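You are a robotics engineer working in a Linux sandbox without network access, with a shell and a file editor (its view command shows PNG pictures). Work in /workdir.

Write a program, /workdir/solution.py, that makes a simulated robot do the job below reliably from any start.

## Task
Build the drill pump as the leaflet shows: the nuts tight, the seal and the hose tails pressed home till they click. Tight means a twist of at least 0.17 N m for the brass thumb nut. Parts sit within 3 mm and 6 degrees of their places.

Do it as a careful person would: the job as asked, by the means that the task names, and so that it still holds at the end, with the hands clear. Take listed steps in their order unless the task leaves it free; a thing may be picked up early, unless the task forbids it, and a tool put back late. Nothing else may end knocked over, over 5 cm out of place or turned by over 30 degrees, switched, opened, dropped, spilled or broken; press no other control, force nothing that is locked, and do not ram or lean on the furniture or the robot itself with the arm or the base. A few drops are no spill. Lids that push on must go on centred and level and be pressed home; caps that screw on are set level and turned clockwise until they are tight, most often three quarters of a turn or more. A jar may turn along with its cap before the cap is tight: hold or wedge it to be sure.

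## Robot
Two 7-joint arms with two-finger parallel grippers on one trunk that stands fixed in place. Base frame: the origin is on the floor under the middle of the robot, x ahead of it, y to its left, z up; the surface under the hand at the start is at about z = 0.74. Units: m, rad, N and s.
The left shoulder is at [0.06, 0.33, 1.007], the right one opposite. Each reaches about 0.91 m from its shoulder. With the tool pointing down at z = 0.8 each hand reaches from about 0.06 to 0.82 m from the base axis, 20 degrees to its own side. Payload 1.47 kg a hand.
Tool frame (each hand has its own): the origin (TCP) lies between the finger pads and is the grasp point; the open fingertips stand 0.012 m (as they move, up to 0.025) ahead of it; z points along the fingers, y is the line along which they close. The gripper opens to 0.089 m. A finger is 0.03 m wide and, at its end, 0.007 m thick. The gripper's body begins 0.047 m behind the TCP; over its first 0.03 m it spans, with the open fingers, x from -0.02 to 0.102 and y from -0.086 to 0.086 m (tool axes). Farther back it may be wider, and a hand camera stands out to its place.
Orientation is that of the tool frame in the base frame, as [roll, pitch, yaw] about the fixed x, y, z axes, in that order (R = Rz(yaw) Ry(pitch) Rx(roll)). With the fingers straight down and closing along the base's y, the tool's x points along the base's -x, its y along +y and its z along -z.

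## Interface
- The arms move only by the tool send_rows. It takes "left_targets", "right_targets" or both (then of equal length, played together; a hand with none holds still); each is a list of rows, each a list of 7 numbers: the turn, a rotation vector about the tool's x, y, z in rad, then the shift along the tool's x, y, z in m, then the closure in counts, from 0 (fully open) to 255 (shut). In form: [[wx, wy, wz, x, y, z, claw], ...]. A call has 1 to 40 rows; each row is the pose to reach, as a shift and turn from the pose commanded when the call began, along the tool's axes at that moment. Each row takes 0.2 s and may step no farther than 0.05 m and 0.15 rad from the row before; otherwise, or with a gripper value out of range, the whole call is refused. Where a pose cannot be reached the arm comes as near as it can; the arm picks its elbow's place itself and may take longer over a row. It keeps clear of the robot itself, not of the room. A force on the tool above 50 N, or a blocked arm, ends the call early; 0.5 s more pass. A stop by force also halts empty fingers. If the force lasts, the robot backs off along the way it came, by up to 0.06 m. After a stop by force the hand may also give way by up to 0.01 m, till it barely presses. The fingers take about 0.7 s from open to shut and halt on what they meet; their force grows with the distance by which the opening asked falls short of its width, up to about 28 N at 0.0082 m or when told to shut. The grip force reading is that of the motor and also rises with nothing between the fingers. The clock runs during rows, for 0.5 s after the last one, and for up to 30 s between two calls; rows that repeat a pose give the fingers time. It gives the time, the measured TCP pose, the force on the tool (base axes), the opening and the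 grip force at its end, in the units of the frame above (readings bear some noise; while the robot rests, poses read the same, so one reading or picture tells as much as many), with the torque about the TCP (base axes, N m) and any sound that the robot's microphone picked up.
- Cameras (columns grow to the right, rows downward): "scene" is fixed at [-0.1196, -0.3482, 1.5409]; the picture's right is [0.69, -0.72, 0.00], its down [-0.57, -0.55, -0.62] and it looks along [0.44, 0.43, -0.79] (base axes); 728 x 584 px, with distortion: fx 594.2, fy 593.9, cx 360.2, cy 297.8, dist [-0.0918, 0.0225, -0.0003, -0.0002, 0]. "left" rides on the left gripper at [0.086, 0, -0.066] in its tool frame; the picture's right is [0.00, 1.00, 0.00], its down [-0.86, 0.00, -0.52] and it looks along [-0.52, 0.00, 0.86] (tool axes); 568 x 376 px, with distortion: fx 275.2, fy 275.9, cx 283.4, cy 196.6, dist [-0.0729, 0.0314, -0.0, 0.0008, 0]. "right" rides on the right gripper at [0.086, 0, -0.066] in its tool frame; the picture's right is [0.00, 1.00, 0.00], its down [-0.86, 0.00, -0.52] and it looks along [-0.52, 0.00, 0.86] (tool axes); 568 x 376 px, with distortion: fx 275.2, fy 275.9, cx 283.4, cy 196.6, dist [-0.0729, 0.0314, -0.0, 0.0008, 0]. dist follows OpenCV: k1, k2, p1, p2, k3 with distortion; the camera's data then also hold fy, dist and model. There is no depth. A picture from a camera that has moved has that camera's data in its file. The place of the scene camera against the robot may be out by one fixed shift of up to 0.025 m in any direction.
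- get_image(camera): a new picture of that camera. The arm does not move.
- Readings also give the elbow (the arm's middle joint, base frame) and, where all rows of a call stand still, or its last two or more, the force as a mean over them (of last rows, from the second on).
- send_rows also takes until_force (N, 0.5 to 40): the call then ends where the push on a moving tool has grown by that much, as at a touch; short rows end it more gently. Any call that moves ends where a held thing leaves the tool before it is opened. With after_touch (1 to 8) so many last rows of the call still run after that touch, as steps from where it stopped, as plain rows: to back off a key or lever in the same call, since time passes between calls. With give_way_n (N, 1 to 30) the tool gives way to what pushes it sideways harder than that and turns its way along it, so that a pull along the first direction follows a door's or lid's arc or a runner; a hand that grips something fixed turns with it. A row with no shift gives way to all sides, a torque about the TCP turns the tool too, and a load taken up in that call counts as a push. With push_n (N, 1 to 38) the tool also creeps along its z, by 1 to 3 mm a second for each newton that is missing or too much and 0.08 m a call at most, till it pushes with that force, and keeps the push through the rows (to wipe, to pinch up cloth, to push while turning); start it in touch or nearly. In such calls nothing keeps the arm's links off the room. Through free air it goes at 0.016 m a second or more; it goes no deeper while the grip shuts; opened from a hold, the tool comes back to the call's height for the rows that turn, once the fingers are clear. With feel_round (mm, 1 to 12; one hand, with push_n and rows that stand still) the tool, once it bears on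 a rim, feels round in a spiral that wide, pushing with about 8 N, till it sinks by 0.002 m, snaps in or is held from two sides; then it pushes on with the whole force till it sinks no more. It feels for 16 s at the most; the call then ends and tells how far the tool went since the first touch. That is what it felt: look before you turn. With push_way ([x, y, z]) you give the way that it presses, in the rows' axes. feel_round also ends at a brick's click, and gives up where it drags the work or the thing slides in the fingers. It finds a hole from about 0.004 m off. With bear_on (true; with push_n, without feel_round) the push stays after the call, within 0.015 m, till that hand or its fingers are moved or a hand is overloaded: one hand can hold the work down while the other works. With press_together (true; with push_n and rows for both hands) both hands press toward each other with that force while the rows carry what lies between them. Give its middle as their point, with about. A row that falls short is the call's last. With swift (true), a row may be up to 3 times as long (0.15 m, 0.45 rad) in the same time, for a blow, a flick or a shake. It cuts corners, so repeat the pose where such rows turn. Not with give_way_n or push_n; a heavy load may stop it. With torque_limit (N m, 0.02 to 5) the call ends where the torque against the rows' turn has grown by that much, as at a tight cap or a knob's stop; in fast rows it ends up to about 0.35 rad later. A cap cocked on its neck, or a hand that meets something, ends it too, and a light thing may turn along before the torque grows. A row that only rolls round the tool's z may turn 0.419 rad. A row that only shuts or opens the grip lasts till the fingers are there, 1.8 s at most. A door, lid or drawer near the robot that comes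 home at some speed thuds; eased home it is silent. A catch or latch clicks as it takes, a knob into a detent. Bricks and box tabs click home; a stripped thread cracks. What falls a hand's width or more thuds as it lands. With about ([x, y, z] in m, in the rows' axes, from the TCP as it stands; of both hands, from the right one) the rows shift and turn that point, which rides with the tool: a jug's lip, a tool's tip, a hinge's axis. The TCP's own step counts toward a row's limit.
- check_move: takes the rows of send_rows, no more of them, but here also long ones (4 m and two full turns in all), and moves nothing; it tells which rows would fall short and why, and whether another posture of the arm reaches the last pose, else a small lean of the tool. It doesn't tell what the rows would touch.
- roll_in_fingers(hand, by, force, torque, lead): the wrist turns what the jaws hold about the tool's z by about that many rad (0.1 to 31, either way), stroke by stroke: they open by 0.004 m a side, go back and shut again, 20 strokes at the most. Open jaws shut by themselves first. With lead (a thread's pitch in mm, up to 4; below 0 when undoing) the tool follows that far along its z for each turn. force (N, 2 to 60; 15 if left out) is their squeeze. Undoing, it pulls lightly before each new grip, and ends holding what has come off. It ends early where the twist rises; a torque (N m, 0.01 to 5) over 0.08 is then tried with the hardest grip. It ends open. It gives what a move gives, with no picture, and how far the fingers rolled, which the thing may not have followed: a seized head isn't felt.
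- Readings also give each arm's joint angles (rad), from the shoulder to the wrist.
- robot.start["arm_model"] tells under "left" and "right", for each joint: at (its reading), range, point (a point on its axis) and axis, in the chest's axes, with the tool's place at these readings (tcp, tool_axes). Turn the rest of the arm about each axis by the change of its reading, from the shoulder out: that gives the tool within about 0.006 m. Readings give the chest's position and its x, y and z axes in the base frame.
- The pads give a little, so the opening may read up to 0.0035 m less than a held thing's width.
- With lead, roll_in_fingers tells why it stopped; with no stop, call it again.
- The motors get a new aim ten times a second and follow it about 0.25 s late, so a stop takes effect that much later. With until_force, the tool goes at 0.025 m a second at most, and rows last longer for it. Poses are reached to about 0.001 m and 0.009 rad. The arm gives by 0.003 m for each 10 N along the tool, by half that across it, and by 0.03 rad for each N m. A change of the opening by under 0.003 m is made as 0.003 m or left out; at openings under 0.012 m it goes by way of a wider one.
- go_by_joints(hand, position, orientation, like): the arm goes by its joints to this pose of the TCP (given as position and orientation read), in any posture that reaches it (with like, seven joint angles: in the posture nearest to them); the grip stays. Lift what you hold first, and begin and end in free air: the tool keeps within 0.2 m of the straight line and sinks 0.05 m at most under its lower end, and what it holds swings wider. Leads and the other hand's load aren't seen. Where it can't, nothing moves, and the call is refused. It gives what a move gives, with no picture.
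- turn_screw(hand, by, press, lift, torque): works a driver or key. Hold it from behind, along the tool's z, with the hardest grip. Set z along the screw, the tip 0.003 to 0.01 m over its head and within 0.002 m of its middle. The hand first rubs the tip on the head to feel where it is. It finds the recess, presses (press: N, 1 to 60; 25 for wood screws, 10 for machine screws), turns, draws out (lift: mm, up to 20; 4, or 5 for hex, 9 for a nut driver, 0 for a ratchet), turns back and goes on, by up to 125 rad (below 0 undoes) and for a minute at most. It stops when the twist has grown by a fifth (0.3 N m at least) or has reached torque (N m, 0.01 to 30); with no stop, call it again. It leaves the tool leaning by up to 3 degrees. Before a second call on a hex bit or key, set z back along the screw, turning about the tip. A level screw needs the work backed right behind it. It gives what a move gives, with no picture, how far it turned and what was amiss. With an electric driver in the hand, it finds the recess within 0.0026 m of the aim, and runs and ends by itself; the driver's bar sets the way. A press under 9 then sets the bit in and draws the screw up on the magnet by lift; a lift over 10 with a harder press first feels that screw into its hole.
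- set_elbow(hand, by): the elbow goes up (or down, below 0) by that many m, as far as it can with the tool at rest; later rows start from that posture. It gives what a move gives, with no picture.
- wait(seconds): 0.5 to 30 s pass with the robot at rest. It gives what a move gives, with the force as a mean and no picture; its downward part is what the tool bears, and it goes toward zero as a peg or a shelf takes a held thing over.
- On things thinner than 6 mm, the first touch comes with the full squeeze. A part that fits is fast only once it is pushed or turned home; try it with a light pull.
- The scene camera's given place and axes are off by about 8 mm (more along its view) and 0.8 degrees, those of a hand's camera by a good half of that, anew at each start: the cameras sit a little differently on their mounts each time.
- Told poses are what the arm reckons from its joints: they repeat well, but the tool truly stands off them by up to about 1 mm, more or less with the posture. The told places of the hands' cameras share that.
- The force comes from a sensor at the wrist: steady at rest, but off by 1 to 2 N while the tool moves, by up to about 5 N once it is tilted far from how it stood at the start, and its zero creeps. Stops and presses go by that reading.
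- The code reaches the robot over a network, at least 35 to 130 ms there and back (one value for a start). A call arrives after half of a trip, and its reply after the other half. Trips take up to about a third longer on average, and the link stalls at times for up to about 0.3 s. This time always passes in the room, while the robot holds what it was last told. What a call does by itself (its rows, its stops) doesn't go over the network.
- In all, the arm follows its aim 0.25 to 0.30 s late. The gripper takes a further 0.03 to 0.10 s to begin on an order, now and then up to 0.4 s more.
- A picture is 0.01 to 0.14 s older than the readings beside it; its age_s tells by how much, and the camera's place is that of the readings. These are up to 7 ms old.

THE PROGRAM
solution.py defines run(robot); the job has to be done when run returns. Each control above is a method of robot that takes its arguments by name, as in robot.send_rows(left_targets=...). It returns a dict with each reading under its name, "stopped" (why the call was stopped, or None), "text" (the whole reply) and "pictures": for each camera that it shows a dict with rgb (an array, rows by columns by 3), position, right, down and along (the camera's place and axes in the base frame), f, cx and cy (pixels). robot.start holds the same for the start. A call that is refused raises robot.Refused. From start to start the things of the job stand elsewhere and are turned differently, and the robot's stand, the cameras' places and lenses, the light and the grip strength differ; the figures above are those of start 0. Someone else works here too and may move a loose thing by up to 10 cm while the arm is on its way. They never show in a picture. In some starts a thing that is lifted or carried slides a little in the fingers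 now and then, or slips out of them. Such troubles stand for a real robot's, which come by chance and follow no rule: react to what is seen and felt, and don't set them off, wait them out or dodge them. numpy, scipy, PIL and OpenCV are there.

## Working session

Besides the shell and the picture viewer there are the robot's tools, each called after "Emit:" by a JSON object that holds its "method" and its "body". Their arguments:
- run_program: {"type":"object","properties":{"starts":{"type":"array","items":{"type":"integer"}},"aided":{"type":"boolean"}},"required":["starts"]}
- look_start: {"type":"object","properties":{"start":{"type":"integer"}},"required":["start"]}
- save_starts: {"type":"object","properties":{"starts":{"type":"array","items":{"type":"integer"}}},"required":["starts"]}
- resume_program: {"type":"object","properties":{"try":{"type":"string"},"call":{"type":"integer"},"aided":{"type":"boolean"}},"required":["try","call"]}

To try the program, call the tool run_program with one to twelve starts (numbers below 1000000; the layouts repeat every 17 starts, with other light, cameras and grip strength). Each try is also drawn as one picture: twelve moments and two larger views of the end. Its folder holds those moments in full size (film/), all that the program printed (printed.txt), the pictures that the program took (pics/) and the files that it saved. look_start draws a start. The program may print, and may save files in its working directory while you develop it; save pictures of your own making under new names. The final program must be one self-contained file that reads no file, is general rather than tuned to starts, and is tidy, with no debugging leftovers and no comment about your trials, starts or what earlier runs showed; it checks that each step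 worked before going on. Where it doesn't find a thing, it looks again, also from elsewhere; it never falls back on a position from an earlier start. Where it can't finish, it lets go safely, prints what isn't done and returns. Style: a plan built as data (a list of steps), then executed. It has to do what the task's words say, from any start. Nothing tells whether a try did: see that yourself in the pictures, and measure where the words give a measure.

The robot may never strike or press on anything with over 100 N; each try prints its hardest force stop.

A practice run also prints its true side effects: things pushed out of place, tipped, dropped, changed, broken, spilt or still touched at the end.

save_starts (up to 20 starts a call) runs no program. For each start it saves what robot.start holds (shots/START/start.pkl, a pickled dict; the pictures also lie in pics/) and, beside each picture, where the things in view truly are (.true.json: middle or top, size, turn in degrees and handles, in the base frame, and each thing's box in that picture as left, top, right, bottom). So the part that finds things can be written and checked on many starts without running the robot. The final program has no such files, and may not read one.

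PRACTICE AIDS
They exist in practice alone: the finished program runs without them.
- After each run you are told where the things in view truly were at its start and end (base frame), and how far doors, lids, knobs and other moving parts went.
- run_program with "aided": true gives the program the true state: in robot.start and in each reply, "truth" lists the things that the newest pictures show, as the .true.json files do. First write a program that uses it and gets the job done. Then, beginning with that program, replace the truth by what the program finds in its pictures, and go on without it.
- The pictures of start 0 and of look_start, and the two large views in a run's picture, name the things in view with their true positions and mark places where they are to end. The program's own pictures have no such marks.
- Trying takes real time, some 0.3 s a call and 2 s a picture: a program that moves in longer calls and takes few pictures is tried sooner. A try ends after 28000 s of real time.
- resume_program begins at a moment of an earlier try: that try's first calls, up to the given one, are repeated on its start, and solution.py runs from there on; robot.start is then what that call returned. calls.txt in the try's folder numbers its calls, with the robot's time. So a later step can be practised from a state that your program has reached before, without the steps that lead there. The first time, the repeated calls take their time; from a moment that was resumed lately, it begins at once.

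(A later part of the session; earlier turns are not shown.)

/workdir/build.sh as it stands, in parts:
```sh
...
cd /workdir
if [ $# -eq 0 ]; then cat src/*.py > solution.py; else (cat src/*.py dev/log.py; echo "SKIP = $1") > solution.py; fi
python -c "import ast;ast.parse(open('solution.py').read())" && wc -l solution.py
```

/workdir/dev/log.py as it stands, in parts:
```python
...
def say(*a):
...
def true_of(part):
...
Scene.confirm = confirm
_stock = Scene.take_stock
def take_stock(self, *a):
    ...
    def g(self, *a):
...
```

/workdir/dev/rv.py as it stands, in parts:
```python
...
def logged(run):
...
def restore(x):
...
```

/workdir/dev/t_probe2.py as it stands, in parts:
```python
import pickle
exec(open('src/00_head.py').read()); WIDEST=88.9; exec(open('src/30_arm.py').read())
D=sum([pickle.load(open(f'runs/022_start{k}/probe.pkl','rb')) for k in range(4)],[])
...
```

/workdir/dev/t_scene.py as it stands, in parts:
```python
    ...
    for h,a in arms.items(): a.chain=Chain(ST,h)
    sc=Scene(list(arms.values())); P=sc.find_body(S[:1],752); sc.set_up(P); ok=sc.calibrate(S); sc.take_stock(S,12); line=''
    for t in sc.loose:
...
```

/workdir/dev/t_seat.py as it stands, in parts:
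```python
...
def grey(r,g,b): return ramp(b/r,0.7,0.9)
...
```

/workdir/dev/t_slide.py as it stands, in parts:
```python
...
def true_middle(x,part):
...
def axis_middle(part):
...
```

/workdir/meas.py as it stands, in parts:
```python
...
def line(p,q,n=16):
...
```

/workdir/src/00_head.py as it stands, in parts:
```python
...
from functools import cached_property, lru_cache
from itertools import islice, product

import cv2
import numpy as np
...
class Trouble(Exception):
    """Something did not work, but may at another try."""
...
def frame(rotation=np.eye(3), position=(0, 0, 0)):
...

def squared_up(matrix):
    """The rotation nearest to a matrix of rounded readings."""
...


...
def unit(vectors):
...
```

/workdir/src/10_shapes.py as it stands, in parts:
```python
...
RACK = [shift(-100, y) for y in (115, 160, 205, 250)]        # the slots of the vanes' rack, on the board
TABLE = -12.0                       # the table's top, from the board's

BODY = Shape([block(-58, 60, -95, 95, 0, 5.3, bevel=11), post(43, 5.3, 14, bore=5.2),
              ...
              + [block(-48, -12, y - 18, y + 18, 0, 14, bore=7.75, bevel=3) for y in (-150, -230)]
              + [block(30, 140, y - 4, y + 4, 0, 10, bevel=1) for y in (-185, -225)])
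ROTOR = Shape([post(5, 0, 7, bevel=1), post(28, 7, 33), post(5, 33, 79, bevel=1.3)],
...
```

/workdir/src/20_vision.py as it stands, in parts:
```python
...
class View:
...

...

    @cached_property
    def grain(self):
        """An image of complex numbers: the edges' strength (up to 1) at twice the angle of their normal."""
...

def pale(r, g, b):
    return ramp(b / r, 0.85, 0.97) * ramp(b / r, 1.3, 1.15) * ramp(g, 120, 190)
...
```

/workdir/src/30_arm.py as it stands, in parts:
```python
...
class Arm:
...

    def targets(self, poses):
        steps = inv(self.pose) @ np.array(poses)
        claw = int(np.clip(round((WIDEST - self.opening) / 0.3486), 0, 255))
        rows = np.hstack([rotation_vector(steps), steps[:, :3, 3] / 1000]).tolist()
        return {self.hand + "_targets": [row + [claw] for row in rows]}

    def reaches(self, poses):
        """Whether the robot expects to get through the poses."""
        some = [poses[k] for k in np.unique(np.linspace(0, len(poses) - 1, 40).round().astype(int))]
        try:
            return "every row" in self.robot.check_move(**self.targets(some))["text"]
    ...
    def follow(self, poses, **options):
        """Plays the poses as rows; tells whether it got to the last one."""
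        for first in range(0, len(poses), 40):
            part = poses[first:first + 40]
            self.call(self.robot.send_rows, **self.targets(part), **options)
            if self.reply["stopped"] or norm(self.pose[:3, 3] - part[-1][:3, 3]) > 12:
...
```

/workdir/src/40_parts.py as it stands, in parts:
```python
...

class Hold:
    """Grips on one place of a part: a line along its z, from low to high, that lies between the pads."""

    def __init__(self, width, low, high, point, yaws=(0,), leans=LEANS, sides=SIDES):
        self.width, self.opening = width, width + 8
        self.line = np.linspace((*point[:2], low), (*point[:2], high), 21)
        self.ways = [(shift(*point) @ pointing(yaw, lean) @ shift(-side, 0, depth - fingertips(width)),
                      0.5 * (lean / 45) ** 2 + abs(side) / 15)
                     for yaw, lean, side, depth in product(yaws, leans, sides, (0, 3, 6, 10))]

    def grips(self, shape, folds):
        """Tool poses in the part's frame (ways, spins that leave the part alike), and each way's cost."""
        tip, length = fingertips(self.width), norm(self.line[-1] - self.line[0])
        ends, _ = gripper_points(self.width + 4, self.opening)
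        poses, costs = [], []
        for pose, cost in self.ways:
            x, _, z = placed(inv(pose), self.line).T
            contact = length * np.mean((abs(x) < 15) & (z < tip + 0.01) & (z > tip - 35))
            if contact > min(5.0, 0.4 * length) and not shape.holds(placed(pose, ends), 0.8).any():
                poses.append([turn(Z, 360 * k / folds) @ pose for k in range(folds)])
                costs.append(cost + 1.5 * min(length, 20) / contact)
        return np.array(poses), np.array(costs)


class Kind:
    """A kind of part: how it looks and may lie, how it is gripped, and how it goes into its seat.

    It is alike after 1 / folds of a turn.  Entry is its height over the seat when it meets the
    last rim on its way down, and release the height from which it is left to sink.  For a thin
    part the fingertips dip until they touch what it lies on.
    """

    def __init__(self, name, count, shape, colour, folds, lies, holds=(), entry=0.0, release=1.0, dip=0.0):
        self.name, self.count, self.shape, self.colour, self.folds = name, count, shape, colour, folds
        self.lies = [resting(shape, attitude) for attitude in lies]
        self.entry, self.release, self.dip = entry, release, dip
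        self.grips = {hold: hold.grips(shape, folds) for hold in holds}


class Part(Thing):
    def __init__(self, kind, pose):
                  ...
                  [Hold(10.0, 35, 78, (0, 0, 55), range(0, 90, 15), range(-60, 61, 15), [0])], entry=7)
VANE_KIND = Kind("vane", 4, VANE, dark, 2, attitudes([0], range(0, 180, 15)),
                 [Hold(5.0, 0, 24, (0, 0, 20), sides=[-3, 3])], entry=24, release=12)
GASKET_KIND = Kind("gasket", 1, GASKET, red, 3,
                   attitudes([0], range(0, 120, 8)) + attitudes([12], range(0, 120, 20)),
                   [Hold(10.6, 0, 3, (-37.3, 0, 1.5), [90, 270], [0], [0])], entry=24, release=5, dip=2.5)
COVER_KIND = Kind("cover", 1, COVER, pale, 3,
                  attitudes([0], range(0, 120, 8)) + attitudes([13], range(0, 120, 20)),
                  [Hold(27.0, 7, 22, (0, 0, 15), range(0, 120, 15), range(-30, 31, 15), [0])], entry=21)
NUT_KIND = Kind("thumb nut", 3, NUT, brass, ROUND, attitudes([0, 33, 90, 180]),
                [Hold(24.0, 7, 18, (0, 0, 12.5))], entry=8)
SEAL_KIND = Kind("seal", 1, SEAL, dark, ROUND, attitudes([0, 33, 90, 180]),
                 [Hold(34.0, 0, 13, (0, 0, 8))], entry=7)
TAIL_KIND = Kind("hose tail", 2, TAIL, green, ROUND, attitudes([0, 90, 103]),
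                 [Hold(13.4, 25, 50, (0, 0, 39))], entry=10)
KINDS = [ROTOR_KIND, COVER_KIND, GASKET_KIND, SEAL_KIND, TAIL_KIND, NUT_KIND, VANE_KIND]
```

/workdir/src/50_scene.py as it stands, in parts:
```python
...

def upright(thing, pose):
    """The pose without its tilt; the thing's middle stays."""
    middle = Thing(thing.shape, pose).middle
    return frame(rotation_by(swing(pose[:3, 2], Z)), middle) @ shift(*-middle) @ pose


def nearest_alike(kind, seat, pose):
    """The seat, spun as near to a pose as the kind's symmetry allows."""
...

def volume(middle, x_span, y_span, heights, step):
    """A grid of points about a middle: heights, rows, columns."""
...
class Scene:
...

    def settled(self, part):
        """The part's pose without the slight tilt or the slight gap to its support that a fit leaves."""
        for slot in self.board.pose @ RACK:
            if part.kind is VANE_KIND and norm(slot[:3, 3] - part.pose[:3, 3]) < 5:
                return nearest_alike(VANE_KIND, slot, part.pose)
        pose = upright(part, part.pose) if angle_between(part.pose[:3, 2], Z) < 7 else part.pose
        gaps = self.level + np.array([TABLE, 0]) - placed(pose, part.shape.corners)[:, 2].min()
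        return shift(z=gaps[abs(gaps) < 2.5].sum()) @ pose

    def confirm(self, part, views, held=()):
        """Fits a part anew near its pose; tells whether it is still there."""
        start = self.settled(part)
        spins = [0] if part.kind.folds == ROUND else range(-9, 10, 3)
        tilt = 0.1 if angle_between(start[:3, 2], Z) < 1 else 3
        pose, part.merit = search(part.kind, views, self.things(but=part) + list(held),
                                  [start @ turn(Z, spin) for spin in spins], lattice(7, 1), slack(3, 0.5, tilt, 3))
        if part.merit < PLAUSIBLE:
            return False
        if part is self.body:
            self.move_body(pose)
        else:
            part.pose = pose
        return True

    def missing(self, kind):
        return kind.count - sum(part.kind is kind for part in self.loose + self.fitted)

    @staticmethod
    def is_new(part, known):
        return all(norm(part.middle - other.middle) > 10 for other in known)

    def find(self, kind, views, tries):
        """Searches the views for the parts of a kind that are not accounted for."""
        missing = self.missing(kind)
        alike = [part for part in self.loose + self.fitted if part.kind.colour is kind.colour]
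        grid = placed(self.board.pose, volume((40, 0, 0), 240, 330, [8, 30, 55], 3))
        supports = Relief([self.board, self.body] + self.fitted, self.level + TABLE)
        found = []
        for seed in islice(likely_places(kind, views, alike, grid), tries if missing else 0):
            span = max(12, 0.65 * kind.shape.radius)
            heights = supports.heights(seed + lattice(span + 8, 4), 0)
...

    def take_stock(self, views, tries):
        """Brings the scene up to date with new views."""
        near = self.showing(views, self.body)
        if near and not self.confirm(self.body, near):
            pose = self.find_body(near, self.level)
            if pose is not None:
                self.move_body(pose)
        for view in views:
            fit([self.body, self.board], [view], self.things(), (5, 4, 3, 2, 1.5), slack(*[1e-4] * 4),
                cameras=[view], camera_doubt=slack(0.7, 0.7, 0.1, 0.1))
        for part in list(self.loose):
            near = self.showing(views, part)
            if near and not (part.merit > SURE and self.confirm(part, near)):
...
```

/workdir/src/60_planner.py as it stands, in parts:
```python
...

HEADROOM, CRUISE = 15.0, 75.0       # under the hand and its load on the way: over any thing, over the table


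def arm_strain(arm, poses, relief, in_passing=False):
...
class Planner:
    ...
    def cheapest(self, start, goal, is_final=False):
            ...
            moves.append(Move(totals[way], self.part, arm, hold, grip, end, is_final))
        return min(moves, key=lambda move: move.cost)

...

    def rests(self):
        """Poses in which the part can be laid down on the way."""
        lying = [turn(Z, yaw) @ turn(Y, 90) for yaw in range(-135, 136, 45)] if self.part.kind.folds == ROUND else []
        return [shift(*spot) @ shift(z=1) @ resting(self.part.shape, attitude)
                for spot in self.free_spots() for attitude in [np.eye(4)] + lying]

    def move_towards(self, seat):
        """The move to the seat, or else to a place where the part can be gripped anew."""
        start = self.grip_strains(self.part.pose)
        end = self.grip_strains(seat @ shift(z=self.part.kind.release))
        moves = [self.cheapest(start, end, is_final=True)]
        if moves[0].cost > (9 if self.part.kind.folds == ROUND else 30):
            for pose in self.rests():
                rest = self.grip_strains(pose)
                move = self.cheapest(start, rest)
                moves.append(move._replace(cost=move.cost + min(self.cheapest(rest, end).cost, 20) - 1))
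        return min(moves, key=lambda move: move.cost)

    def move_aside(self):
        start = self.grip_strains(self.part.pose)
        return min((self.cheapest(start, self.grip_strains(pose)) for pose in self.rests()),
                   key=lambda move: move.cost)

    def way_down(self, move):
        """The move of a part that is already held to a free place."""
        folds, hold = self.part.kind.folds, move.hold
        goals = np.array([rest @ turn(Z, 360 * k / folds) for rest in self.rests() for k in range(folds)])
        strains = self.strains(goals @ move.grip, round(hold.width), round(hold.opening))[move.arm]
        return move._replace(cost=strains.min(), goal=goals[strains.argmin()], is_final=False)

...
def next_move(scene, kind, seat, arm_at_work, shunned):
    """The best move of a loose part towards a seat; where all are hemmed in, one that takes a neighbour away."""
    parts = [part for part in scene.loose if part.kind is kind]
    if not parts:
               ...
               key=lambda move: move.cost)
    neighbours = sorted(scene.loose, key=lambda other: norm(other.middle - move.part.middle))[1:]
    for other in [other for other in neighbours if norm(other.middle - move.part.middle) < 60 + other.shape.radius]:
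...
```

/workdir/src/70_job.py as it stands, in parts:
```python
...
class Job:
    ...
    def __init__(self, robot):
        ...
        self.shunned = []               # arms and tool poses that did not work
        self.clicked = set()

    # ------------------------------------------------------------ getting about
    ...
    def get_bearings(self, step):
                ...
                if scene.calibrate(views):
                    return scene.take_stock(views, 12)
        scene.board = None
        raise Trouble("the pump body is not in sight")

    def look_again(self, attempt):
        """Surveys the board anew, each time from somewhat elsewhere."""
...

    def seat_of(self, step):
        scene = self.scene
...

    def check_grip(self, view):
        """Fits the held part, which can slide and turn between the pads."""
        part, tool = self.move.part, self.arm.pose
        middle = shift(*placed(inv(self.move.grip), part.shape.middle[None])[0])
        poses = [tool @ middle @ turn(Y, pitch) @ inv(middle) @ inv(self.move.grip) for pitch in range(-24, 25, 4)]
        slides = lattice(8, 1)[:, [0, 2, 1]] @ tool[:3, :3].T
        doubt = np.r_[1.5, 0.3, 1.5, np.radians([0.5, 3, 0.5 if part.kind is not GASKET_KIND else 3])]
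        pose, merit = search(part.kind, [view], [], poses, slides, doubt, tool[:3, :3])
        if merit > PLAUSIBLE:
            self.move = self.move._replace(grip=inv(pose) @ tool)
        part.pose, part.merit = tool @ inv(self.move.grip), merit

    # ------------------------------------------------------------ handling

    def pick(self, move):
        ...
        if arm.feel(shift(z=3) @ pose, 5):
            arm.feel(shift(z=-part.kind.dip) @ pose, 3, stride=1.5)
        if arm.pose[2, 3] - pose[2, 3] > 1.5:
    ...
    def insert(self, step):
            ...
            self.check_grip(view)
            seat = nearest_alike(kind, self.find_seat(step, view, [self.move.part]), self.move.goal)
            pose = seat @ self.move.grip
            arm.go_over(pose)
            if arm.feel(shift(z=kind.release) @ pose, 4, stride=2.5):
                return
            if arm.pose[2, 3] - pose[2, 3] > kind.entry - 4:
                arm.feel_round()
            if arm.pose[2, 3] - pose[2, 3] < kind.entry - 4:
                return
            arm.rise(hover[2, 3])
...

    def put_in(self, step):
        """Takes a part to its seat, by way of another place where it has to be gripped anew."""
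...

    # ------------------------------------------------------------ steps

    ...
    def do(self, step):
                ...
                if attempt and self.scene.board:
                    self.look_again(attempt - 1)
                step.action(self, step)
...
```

```bash
cd /workdir && python - <<'E'
import re
def sub(f,a,b,n=1):
    s=open(f).read(); assert s.count(a)==n,(f,a,s.count(a)); open(f,'w').write(s.replace(a,b))
def between(f,a,b,new):
    s=open(f).read(); i=s.index(a); j=s.index(b,i) if b else len(s); open(f,'w').write(s[:i]+new+s[j:])

sub('src/00_head.py','def squared_up','''def about(point, motion):
    """A motion about the origin, made about a point instead."""
    return shift(*point) @ motion @ shift(*-np.array(point))


def squared_up''')

f='src/30_arm.py'
between(f,'    def targets','    def reaches','''    def targets(self, poses):
        steps = inv(self.pose) @ np.array(poses)
        turns = rotation_vector(steps)
        for before, after in zip(turns, turns[1:]):
            if norm(after - before) > np.pi:        # on past half a turn
                after -= 2 * np.pi * unit(after)
        claw = int(np.clip(round((WIDEST - self.opening) / 0.3486), 0, 255))
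        return {self.hand + "_targets": [row + [claw] for row in np.hstack([turns, steps[:, :3, 3] / 1000]).tolist()]}

''')
between(f,'        for first in range(0, len(poses), 40):','            self.call(self.robot.send_rows','''        while poses:
            turned = norm(rotation_vector(inv(self.pose) @ np.array(poses[:40])), axis=1)
            count = np.argmax(np.r_[turned, np.pi] > 2.8)
            part, poses = poses[:count], poses[count:]
''')

f='src/20_vision.py'
sub(f,'''def pale(''','''def grey(r, g, b):
    return ramp(b / r, 0.65, 0.85)


def pale(''')
sub(f,'''    @cached_property
    def grain''','''    def share(self, colour, points):
        """How well the picture has a colour at the points."""
        return self.at(self.coloured(colour), self.pixels(points)).mean()

    @cached_property
    def grain''')

f='src/40_parts.py'
between(f,'class Hold:','class Part(','''class Hold:
    """Grips on one place of a part: a line along its z, from low to high, that lies between the pads.

    On a thin part the fingertips go deeper by up to a dip, until they touch what it lies on.
    """

    def __init__(self, width, low, high, point, yaws=(0,), leans=LEANS, sides=SIDES, dip=0.0):
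        self.width, self.opening, self.dip = width, width + 8, dip
        self.line = np.linspace((*point[:2], low), (*point[:2], high), 21)
        self.ways = [(shift(*point) @ pointing(yaw, lean) @ shift(-side, 0, depth - fingertips(width)),
                      0.5 * (lean / 45) ** 2 + abs(side) / 15)
                     for yaw, lean, side, depth in product(yaws, leans, sides, (0, 3, 6, 10))]

    def grips(self, shape, alikes):
        """Tool poses in the part's frame (ways, turns that leave the part alike), and each way's cost."""
        tip, length = fingertips(self.width), norm(self.line[-1] - self.line[0])
        ends, _ = gripper_points(self.width + 4, self.opening)
        poses, costs = [], []
        for pose, cost in self.ways:
            x, _, z = placed(inv(pose), self.line).T
            contact = length * np.mean((abs(x) < 15) & (z < tip + 0.01) & (z > tip - 35))
            if contact > min(5.0, 0.4 * length) and not shape.holds(placed(pose, ends), 0.8).any():
                poses.append(alikes @ pose)
                costs.append(cost + 1.5 * min(length, 20) / contact)
        return np.array(poses), np.array(costs)


class Kind:
    """A kind of part: how it looks and may lie, how it is gripped, and how it goes into its seat.

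    It is alike after 1 / folds of a turn.  Entry is its height over the seat when it meets the
    last rim on its way down, and release the height from which it is left to sink.
    """

    def __init__(self, name, count, shape, colour, folds, lies, holds=(), entry=0.0, release=1.0, rests=(),
                 is_reversible=False):
        self.name, self.count, self.shape, self.colour, self.folds = name, count, shape, colour, folds
        self.entry, self.release = entry, release
        self.lies = [resting(shape, attitude) for attitude in lies]
        self.rests = [np.eye(4)] + [resting(shape, turn(Z, yaw) @ attitude)
                                    for attitude in rests for yaw in range(-135, 136, 45)]
        ends = [np.eye(4)] + [about(shape.middle, turn(X, 180))] * is_reversible
        self.alikes = np.array([turn(Z, 360 * k / folds) @ end for end in ends for k in range(folds)])
        self.grips = {hold: hold.grips(shape, self.alikes) for hold in holds}

    def nearest_alike(self, pose, other):
        """The pose, turned as near to another as the symmetry allows."""
        if self.folds == ROUND:
            return pose @ turn(Z, np.degrees(rotation_vector(inv(pose) @ other)[2]))
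        return min(pose @ self.alikes, key=lambda alike: norm(alike[:3, :3] - other[:3, :3]))


''')
between(f,'VANE_KIND = ','KINDS = ','''VANE_KIND = Kind("vane", 4, VANE, dark, 2,
                 [turn(Z, yaw) @ side for yaw in range(0, 180, 15) for side in (np.eye(4), turn(X, 90), turn(Y, 90))],
                 [Hold(5.0, 0, 24, (0, 0, 20), sides=[-3]),
                  Hold(18.0, 0, 24, (0, 2.5, 18.7), [90, 270], sides=[-11, 0, 11], dip=3)],
                 entry=24, release=12, rests=[turn(X, 90)], is_reversible=True)
GASKET_KIND = Kind("gasket", 1, GASKET, red, 3,
                   attitudes([0], range(0, 120, 8)) + attitudes([12], range(0, 120, 20)),
                   [Hold(10.6, 0, 3, (-37.3, 0, 1.5), [90, 270], [0], [0], dip=3.5)], entry=24, release=5)
COVER_KIND = Kind("cover", 1, COVER, pale, 3,
                  attitudes([0], range(0, 120, 8)) + attitudes([13], range(0, 120, 20)),
                  [Hold(27.0, 7, 22, (0, 0, 15), range(0, 120, 15), range(-30, 31, 15), [0])], entry=21)
NUT_KIND = Kind("thumb nut", 3, NUT, brass, ROUND, attitudes([0, 33, 90, 180]),
                [Hold(24.0, 7, 18, (0, 0, 12.5))], entry=8, rests=[turn(Y, 90)])
SEAL_KIND = Kind("seal", 1, SEAL, dark, ROUND, attitudes([0, 33, 90, 180]),
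                 [Hold(34.0, 0, 13, (0, 0, 8))], entry=7, rests=[turn(Y, 90)])
TAIL_KIND = Kind("hose tail", 2, TAIL, green, ROUND, attitudes([0, 90, 103]),
                 [Hold(13.4, 25, 50, (0, 0, 39))], entry=10, rests=[turn(Y, 90)])
''')

f='src/50_scene.py'
between(f,'def nearest_alike','def volume','')
between(f,'def upright','def volume','''def upright(thing, pose):
    """The pose without its tilt; the thing's middle stays."""
    return about(Thing(thing.shape, pose).middle, frame(rotation_by(swing(pose[:3, 2], Z)))) @ pose


''')
between(f,'    def settled','    def missing','''    def settled(self, part):
        """The part's pose without the slight tilt or the slight gap to its support that a fit leaves."""
        pose = max(part.pose @ part.kind.alikes[::part.kind.folds], key=lambda pose: pose[2, 2])
        if angle_between(pose[:3, 2], Z) < 7:
            pose = upright(part, pose)
            for slot in self.board.pose @ RACK:
                if part.kind is VANE_KIND and norm(slot[:3, 3] - pose[:3, 3]) < 5:
                    return VANE_KIND.nearest_alike(slot, pose)
        gaps = self.level + np.array([TABLE, 0, RAILS]) - placed(pose, part.shape.corners)[:, 2].min()
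        return shift(z=gaps[abs(gaps) < 2.5].sum()) @ pose

    def confirm(self, part, views, held=()):
        """Fits a part anew near its pose; tells whether it is still there."""
        start = self.settled(part)
        tilt = 0.1 if angle_between(start[:3, 2], Z) < 1 else 3
        spins = [0] if part.kind.folds == ROUND and tilt < 1 else range(-9, 10, 3)
        poses = [about(part.middle, turn(Z, spin)) @ start for spin in spins]
        pose, part.merit = search(part.kind, views, self.things(but=part) + list(held), poses, lattice(7, 1),
                                  slack(3, 0.5, tilt, 3))
        if part.merit < PLAUSIBLE:
            return False
        if part is self.body:
            self.move_body(pose)
        else:
            part.pose = pose
        return True

    def fitted_at(self, kind, seat):
        return next((part for part in self.fitted
                     if part.kind is kind and norm(part.pose[:2, 3] - seat[:2, 3]) < 8), None)

    def check_seat(self, kind, seat, views):
        """Notes whether the pictures show a part down in its seat, and gives it if so."""
        self.fitted = [part for part in self.fitted if part is not self.fitted_at(kind, seat)]
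        part = Part(kind, seat)
        if kind is VANE_KIND:       # down in its slot it has a grey top, and does not hide the rotor behind it
            top, behind = (placed(seat, stretch(*ends)[:, :3]) for ends in (((-6, 0, 24), (7, 0, 24)),
                                                                            ((-12.3, -3, 24), (-12.3, 3, 24))))
            votes = [view.share(grey, top) > 0.5 and view.share(grey, behind) < 0.5 for view in views
                     if view.shows(np.vstack([top, behind]), self.things()).all()]
            is_seated = sum(votes) > len(votes) / 2
        else:
            heights = np.arange(-THREAD - 1 if kind is NUT_KIND else -2, kind.entry + 8)
            pose, merit = search(kind, self.showing(views, part) or views[:1], self.things(), [seat],
                                 lattice(0, 1, heights), slack(0.4, 2, 2, 1))
            height = pose[2, 3] - seat[2, 3]
            is_seated = merit > 0.25 and height < 2.8 and angle_between(pose[:3, 2], Z) < 5
            part.pose = shift(z=height if height < -1.5 and kind is NUT_KIND else 0) @ seat
        if is_seated:
            self.loose = [other for other in self.loose if self.is_new(other, [part])]
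            self.fitted.append(part)
        return part if is_seated else None

''')
between(f,'    def take_stock','        for view in views:\n            fit([self.body','''    def find_pump(self, views):
        """Brings the body's pose up to date, and sets new views right by it and the board."""
        near = self.showing(views, self.body)
        if near and not self.confirm(self.body, near):
            pose = self.find_body(near, self.level)
            if pose is not None:
                self.move_body(pose)
''')
sub(f,'''        for part in list(self.loose):
            near''','''
    def take_stock(self, views, tries):
        """Brings the loose parts up to date."""
        for part in list(self.loose):
            near''')
sub('src/10_shapes.py','''TABLE = -12.0                       # the table's top, from the board's
''','''TABLE, RAILS = -12.0, 10.0          # the tops of the table and of the gasket's rails, from the board's
THREAD = 6.0                        # how far a nut is screwed down
''')
sub('src/10_shapes.py','y + 4, 0, 10, bevel=1)','y + 4, 0, RAILS, bevel=1)')

f='src/60_planner.py'
between(f,'    def rests','    def move_aside','''    def rests(self):
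        """Poses in which the part can be laid down on the way."""
        return [shift(*spot) @ shift(z=1) @ pose for spot in self.free_spots() for pose in self.part.kind.rests]

    def move_into(self, seat):
        end = self.grip_strains(seat @ shift(z=self.part.kind.release))
        return self.cheapest(self.grip_strains(self.part.pose), end, is_final=True)

    def move_towards(self, seat):
        """The move to a place from which, gripped anew, the part gets to the seat in one or two more."""
        start = self.grip_strains(self.part.pose)
        end = self.grip_strains(seat @ shift(z=self.part.kind.release))
        rests = [self.grip_strains(pose) for pose in self.rests()]
        lasts = [self.cheapest(rest, end).cost for rest in rests]
        moves = []
        for rest, last in zip(rests, lasts):
            onward = min(last, 40, *(self.cheapest(rest, other).cost + more + 2 for other, more in zip(rests, lasts)))
            move = self.cheapest(start, rest)
            moves.append(move._replace(cost=move.cost + onward))
        return min(moves, key=cost_of)

''')
sub(f,'''        folds, hold = self.part.kind.folds, move.hold
        goals = np.array([rest @ turn(Z, 360 * k / folds) for rest in self.rests() for k in range(folds)])
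        strains = self.strains(goals @ move.grip, round(hold.width), round(hold.opening))[move.arm]
''','''        goals = np.vstack([rest @ self.part.kind.alikes for rest in self.rests()])
        strains = self.strains(goals @ move.grip, round(move.hold.width), round(move.hold.opening))[move.arm]
''')
between(f,'    parts = [part for part in scene.loose if part.kind is kind]','    neighbours','''    planners = [Planner(scene, part, arm_at_work, shunned) for part in scene.loose if part.kind is kind]
    if not planners:
        raise Trouble(f"no loose {kind.name} is in sight")
    move = min((planner.move_into(seat) for planner in planners), key=cost_of)
    if move.cost > (10 if kind.folds == ROUND else 20):
        move = min(move, *(planner.move_towards(seat) for planner in planners), key=cost_of)
''')
s=open(f).read().replace('key=lambda move: move.cost','key=cost_of').replace('''self.rests()),
                   key=cost_of)''','self.rests()), key=cost_of)')
s=s.replace("\n\nHEADROOM,","\ncost_of = attrgetter(\"cost\")\n\nHEADROOM,"); open(f,'w').write(s)
sub('src/00_head.py','from itertools import islice, product\n','from itertools import islice, product\nfrom operator import attrgetter\n')

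f='src/70_job.py'
sub(f,'''                    return scene.take_stock(views, 12)
''','''                    scene.find_pump(views)
                    scene.take_stock(views, 12)
                    return
''')
between(f,'    def look_again','    def seat_of','''    def look_again(self, step, attempt):
        """Surveys the board anew, each time from somewhat elsewhere."""
        scene = self.scene
        views = self.survey(scene.board.pose[:3, 3] + (35, 0, 0) + (*polar(min(70, 35 * attempt), 135 * attempt), 0))
        scene.find_pump(views)
        if step.kind:
            scene.check_seat(step.kind, self.seat_of(step), views)
        scene.take_stock(views, 12 + 6 * attempt)

''')
between(f,'    def check_grip','    # ------------------------------------------------------------ handling','''    def check_grip(self, view):
        """Fits the held part, which can slide down and turn between the pads."""
        part, tool = self.move.part, self.arm.pose
        slide = unit((Z - tool[2, :3]) * (1, 0, 1))
        axes = tool[:3, :3] @ np.transpose([np.cross(Y, slide), Y, slide])
        pads = (0, 0, fingertips(self.arm.width) - 6)
        poses = [tool @ about(pads, turn(Y, pitch)) @ inv(self.move.grip) for pitch in range(-24, 25, 4)]
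        doubt = np.r_[0.05, 0.2, 1.5, np.radians([0.3, 2, 0.3 if part.kind.folds == ROUND else 1])]
        pose, part.merit = search(part.kind, [view], [], poses, np.outer(range(-3, 13), axes[:, 2]), doubt, axes)
        if part.merit > 0.3 and part.kind is not VANE_KIND:
            self.move = self.move._replace(grip=inv(pose) @ tool)
        part.pose = tool @ inv(self.move.grip)

''')
sub(f,"-part.kind.dip","-hold.dip")
sub(f,"nearest_alike(kind, self.find_seat(step, view, [self.move.part]), self.move.goal)","kind.nearest_alike(self.find_seat(step, view, [self.move.part]), self.move.goal)")
between(f,'    def put_in','    # ------------------------------------------------------------ steps','''    def see_seated(self, step):
        """Takes a picture of the step's seat and gives the part in it."""
        view = self.arm.look()
        held = [Part(step.kind, self.seat_of(step))]
        part = self.scene.check_seat(step.kind, self.find_seat(step, view, held), [view])
        if part is None:
            raise Trouble(f"the {step.kind.name} is not down in its seat")
        return part

    def put_in(self, step):
        """Takes a part to its seat, by way of other places where it has to be gripped anew."""
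        for _ in range(6):
            if self.scene.fitted_at(step.kind, self.seat_of(step)):
                return
            self.pick(next_move(self.scene, step.kind, self.seat_of(step), self.arm, self.shunned))
            if self.move.is_final:
                self.insert(step)
                self.let_go()
                self.see_seated(step)
            else:
                self.lay_down()
        raise Trouble(f"the {step.kind.name} cannot be brought to its seat")

    def stand_over(self, step, height, narrow, wide):
        """Brings the fingers over the part in the step's seat; gives their pose at a height on it."""
        self.put_in(step)
        part = self.scene.fitted_at(step.kind, self.seat_of(step))
        arm, stance = Planner(self.scene, part, self.arm, self.shunned).stance(height, narrow, wide)
        self.approach(arm, part.pose @ stance, wide)
        pose = self.see_seated(step).pose @ stance
        arm.go_over(pose)
        return pose

    def tighten(self, step):
        pose, arm = self.stand_over(step, 6, 24, 32), self.arm
        if not arm.feel(pose, 5):
            raise Trouble("the fingers met something beside the nut")
        is_tight = any(arm.roll(TIGHT) for _ in range(5))
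        arm.rise(pose[2, 3] + HOVER)
        if not is_tight:
            raise Trouble("the nut does not get tight")
        if self.see_seated(step).pose[2, 3] > self.seat_of(step)[2, 3] - THREAD + 2:
            raise Trouble("the nut is not down on the cover")

    def press(self, step):
        """Presses a part home with the fingertips, until it clicks."""
        opening = 17 if step.kind is SEAL_KIND else 0
        pose, arm = self.stand_over(step, step.kind.shape.corners[:, 2].max(), opening, opening), self.arm
        clicks = arm.clicks
        arm.feel(shift(z=2) @ pose, 5)
        for force in (26, 36):
            if arm.clicks == clicks:
                arm.feel(shift(z=-20) @ pose, force, stride=1)
        arm.rise(pose[2, 3] + HOVER)
        if arm.clicks == clicks:
            raise Trouble(f"the {step.kind.name} does not click")

''')
sub(f,"self.look_again(attempt - 1)","self.look_again(step, attempt - 1)")
sub(f,'''        self.clicked = set()
''','')
sub(f,'''            if arm.feel(shift(z=kind.release) @ pose, 4, stride=2.5):
                return
            if arm.pose[2, 3] - pose[2, 3] > kind.entry - 4:
                arm.feel_round()
            if arm.pose[2, 3] - pose[2, 3] < kind.entry - 4:
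''','''            arm.feel(shift(z=kind.release) @ pose, 4, stride=2.5)
            if arm.pose[2, 3] - pose[2, 3] > kind.release + (kind.entry - kind.release) / 3:
                arm.feel_round()
            if arm.pose[2, 3] - pose[2, 3] < kind.entry - 4:
''')
sub('dev/log.py',"_stock = Scene","""_seat = Scene.check_seat
def check_seat(self, kind, seat, views):
    p = _seat(self, kind, seat, views)
    if p is None or len(views) > 1 or kind is NUT_KIND: say(f"   v{views[0].number} seat {kind.name} {p and round(float(p.pose[2,3]-seat[2,3]),1)} {true_of(Part(kind, seat))}")
    return p
Scene.check_seat = check_seat
_stock = Scene""")
sub('dev/t_scene.py','sc.take_stock(','sc.find_pump(V[:11]);sc.take_stock(') if 'sc.take_stock(' in open('dev/t_scene.py').read() else print('t_scene not changed')
E
cat > dev/t_grip.py <<'E'
exec(open('/workdir/dev/t_slide.py').read())
for run in sorted(glob.glob('/workdir/runs/'+sys.argv[1]+'*')):
    L=logged(run.split('/')[-1])
    for n,x in enumerate(L):
        if x['held'] and not (n and L[n-1]['held']) and x['held'][0]!='vane':
            v,sc,held=restore(x); c,t=true_middle(x,held)
            if c is None: continue
            job=Job.__new__(Job); job.arm=v.arm; job.move=Move(0,held,v.arm,None,x['held'][1],None,True); R=x['pose'][:3,:3].T
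            d0=R@(c-axis_middle(held)); P=held.pose; job.check_grip(v); d=R@(c-axis_middle(held))
            print(run[-2:],n,held.kind.name[-5:],'m%.2f'%held.merit,np.round(d0[[0,2]],1),'>',np.round(d[[0,2]],1),'rot',np.round(np.degrees(R@rotation_vector(held.pose@inv(P))),1),'tilt %.0f/%d'%(angle_between(held.pose[:3,2],Z),t['tilt']))
E
python dev/t_grip.py 025; python - <<'E'
exec(open('/workdir/dev/data.py').read())
print([g[0].shape for g in VANE_KIND.grips.values()])
E
```

```text
13 23 rotor m0.56 [-0.4  0.9] > [ 0.9 -2. ] rot [-0.1 -2.1 -0.8] tilt 2/1
13 38 asket m0.66 [-1.2  1. ] > [-1.5  1.8] rot [0.1 0.6 0.3] tilt 0/0
13 41 cover m0.53 [-1.2  0.7] > [-1.2  0.5] rot [ 0.1 -0.  -0. ] tilt 0/0
13 44 b nut m0.50 [0.5 0.5] > [0.8 0.7] rot [-0.  -2.1  0. ] tilt 2/0
13 47 b nut m0.45 [-0.9  1. ] > [-0.9  0.3] rot [ 0.  -0.5 -0. ] tilt 1/1
13 50 b nut m0.60 [-0.1 -0.3] > [0.1 0.2] rot [ 0.  -1.8 -0. ] tilt 1/1
13 53 seal m0.38 [1.5 0.2] > [ 1.7 -0.1] rot [ 0.  -1.9 -0. ] tilt 2/0
13 58  tail m0.37 [-1.1  0.5] > [-0.9  2.7] rot [-0.  -4.2 -0. ] tilt 4/2
13 73  tail m0.45 [ 0.6 -0.2] > [ 5.3 -4.7] rot [ -0.  -19.1   0. ] tilt 19/1
13 77  tail m0.33 [-1.   0.3] > [-1. -0.] rot [-0.  -0.1 -0. ] tilt 90/92
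13 89  tail m0.35 [0.8 2. ] > [1.7 2.8] rot [-0.  -4.5 -0. ] tilt 3/1
13 135  tail m0.63 [0.7 1.2] > [ 1.3 -0.2] rot [-0.  -3.2  0. ] tilt 3/1
14 22 rotor m0.68 [ 0.2 -0.7] > [ 0.2 -0.3] rot [ 0.1 -0.9 -0.2] tilt 1/0
14 61 asket m0.47 [-0.9  0.7] > [-0.9  1. ] rot [ 0.2 -0.1 -0.2] tilt 0/0
14 75 cover m0.54 [-0.3  3.8] > [-0.2  2.4] rot [-0.1  0.2 -0.9] tilt 0/1
14 78 b nut m0.48 [ 0.7 -0.4] > [0.7 0.1] rot [ 0.  -0.5 -0. ] tilt 1/0
14 81 b nut m0.33 [ 1.5 -0.4] > [ 1.5 -0.2] rot [-0.  -0.3  0. ] tilt 0/0
14 84 b nut m0.42 [ 0.5 -0. ] > [0.6 0.8] rot [-0.  -0.1  0. ] tilt 0/0
14 87 seal m0.44 [-0.2  0.5] > [-0.6  2.2] rot [-0.   3.6 -0. ] tilt 4/0
14 92  tail m0.40 [0.3 1.6] > [-0.5  2.6] rot [ 0.   3.5 -0. ] tilt 4/4
14 104  tail m0.39 [-0.4  0.6] > [-0.1  2.7] rot [ 0.  -0.2 -0. ] tilt 0/1
14 108  tail m0.52 [0.1 0.8] > [1.1 0.2] rot [ 0. -3. -0.] tilt 3/0
t4 22 rotor m0.64 [0.7 0.6] > [ 1.3 -0.9] rot [-0.1 -1.6  0.2] tilt 2/0
t4 72 asket m0.50 [-0.9  0.7] > [-1.2  1.9] rot [ 0.1  0.6 -0.8] tilt 1/0
t4 75 cover m0.40 [0.6 0.4] > [0.  0.8] rot [ 0.3  0.2 -0.1] tilt 1/0
t4 78 b nut m0.38 [-0.6  0.7] > [-0.6  0.9] rot [-0.   0.1  0. ] tilt 0/0
t4 92 b nut m0.45 [0.6 0.1] > [0.9 1.3] rot [ 0.  -3.3 -0. ] tilt 3/0
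t4 106 b nut m0.51 [-1.   1.6] > [-1.1  2. ] rot [ 0.   2.3 -0. ] tilt 2/2
t4 109 seal m0.36 [-0.2  0.1] > [-0.1  0.3] rot [ 0.   0.2 -0. ] tilt 0/0
t4 113  tail m0.56 [-0.4  2.2] > [1.2 0.6] rot [-0.  -6.1  0. ] tilt 6/3
t5 12 rotor m0.64 [0.3 1.5] > [0.4 0.7] rot [-0.   0.7  0.4] tilt 1/0
t5 47 asket m0.67 [0.3 1. ] > [0.4 1.2] rot [-0.2 -0.1  0.7] tilt 0/0
t5 50 cover m0.37 [0.5 0.5] > [0.5 1.3] rot [-0.1  0.1  0. ] tilt 0/0
t5 63 b nut m0.38 [0.5 1. ] > [0.5 1.7] rot [ 0.   0.3 -0. ] tilt 0/0
t5 66 b nut m0.53 [0.7 0.7] > [0.8 1.2] rot [ 0.  -0.5 -0. ] tilt 1/0
t5 69 b nut m0.44 [0.3 0.9] > [0.7 1.2] rot [-0.  -1.2  0. ] tilt 1/1
t5 83 seal m0.37 [0.3 0.3] > [0.5 2. ] rot [ 0.  1. -0.] tilt 1/2
t5 87  tail m0.52 [0.2 0.8] > [1.2 0.1] rot [ 0. -3. -0.] tilt 3/2
t5 91  tail m0.52 [-0.4  1.2] > [-0.3  0.3] rot [ 0.   0.4 -0.2] tilt 91/91
t5 93  tail m0.66 [-0.3  1.4] > [0.7 0.8] rot [ 0.  -2.4 -0. ] tilt 2/2
[(65, 4, 4, 4), (440, 4, 4, 4)]
```

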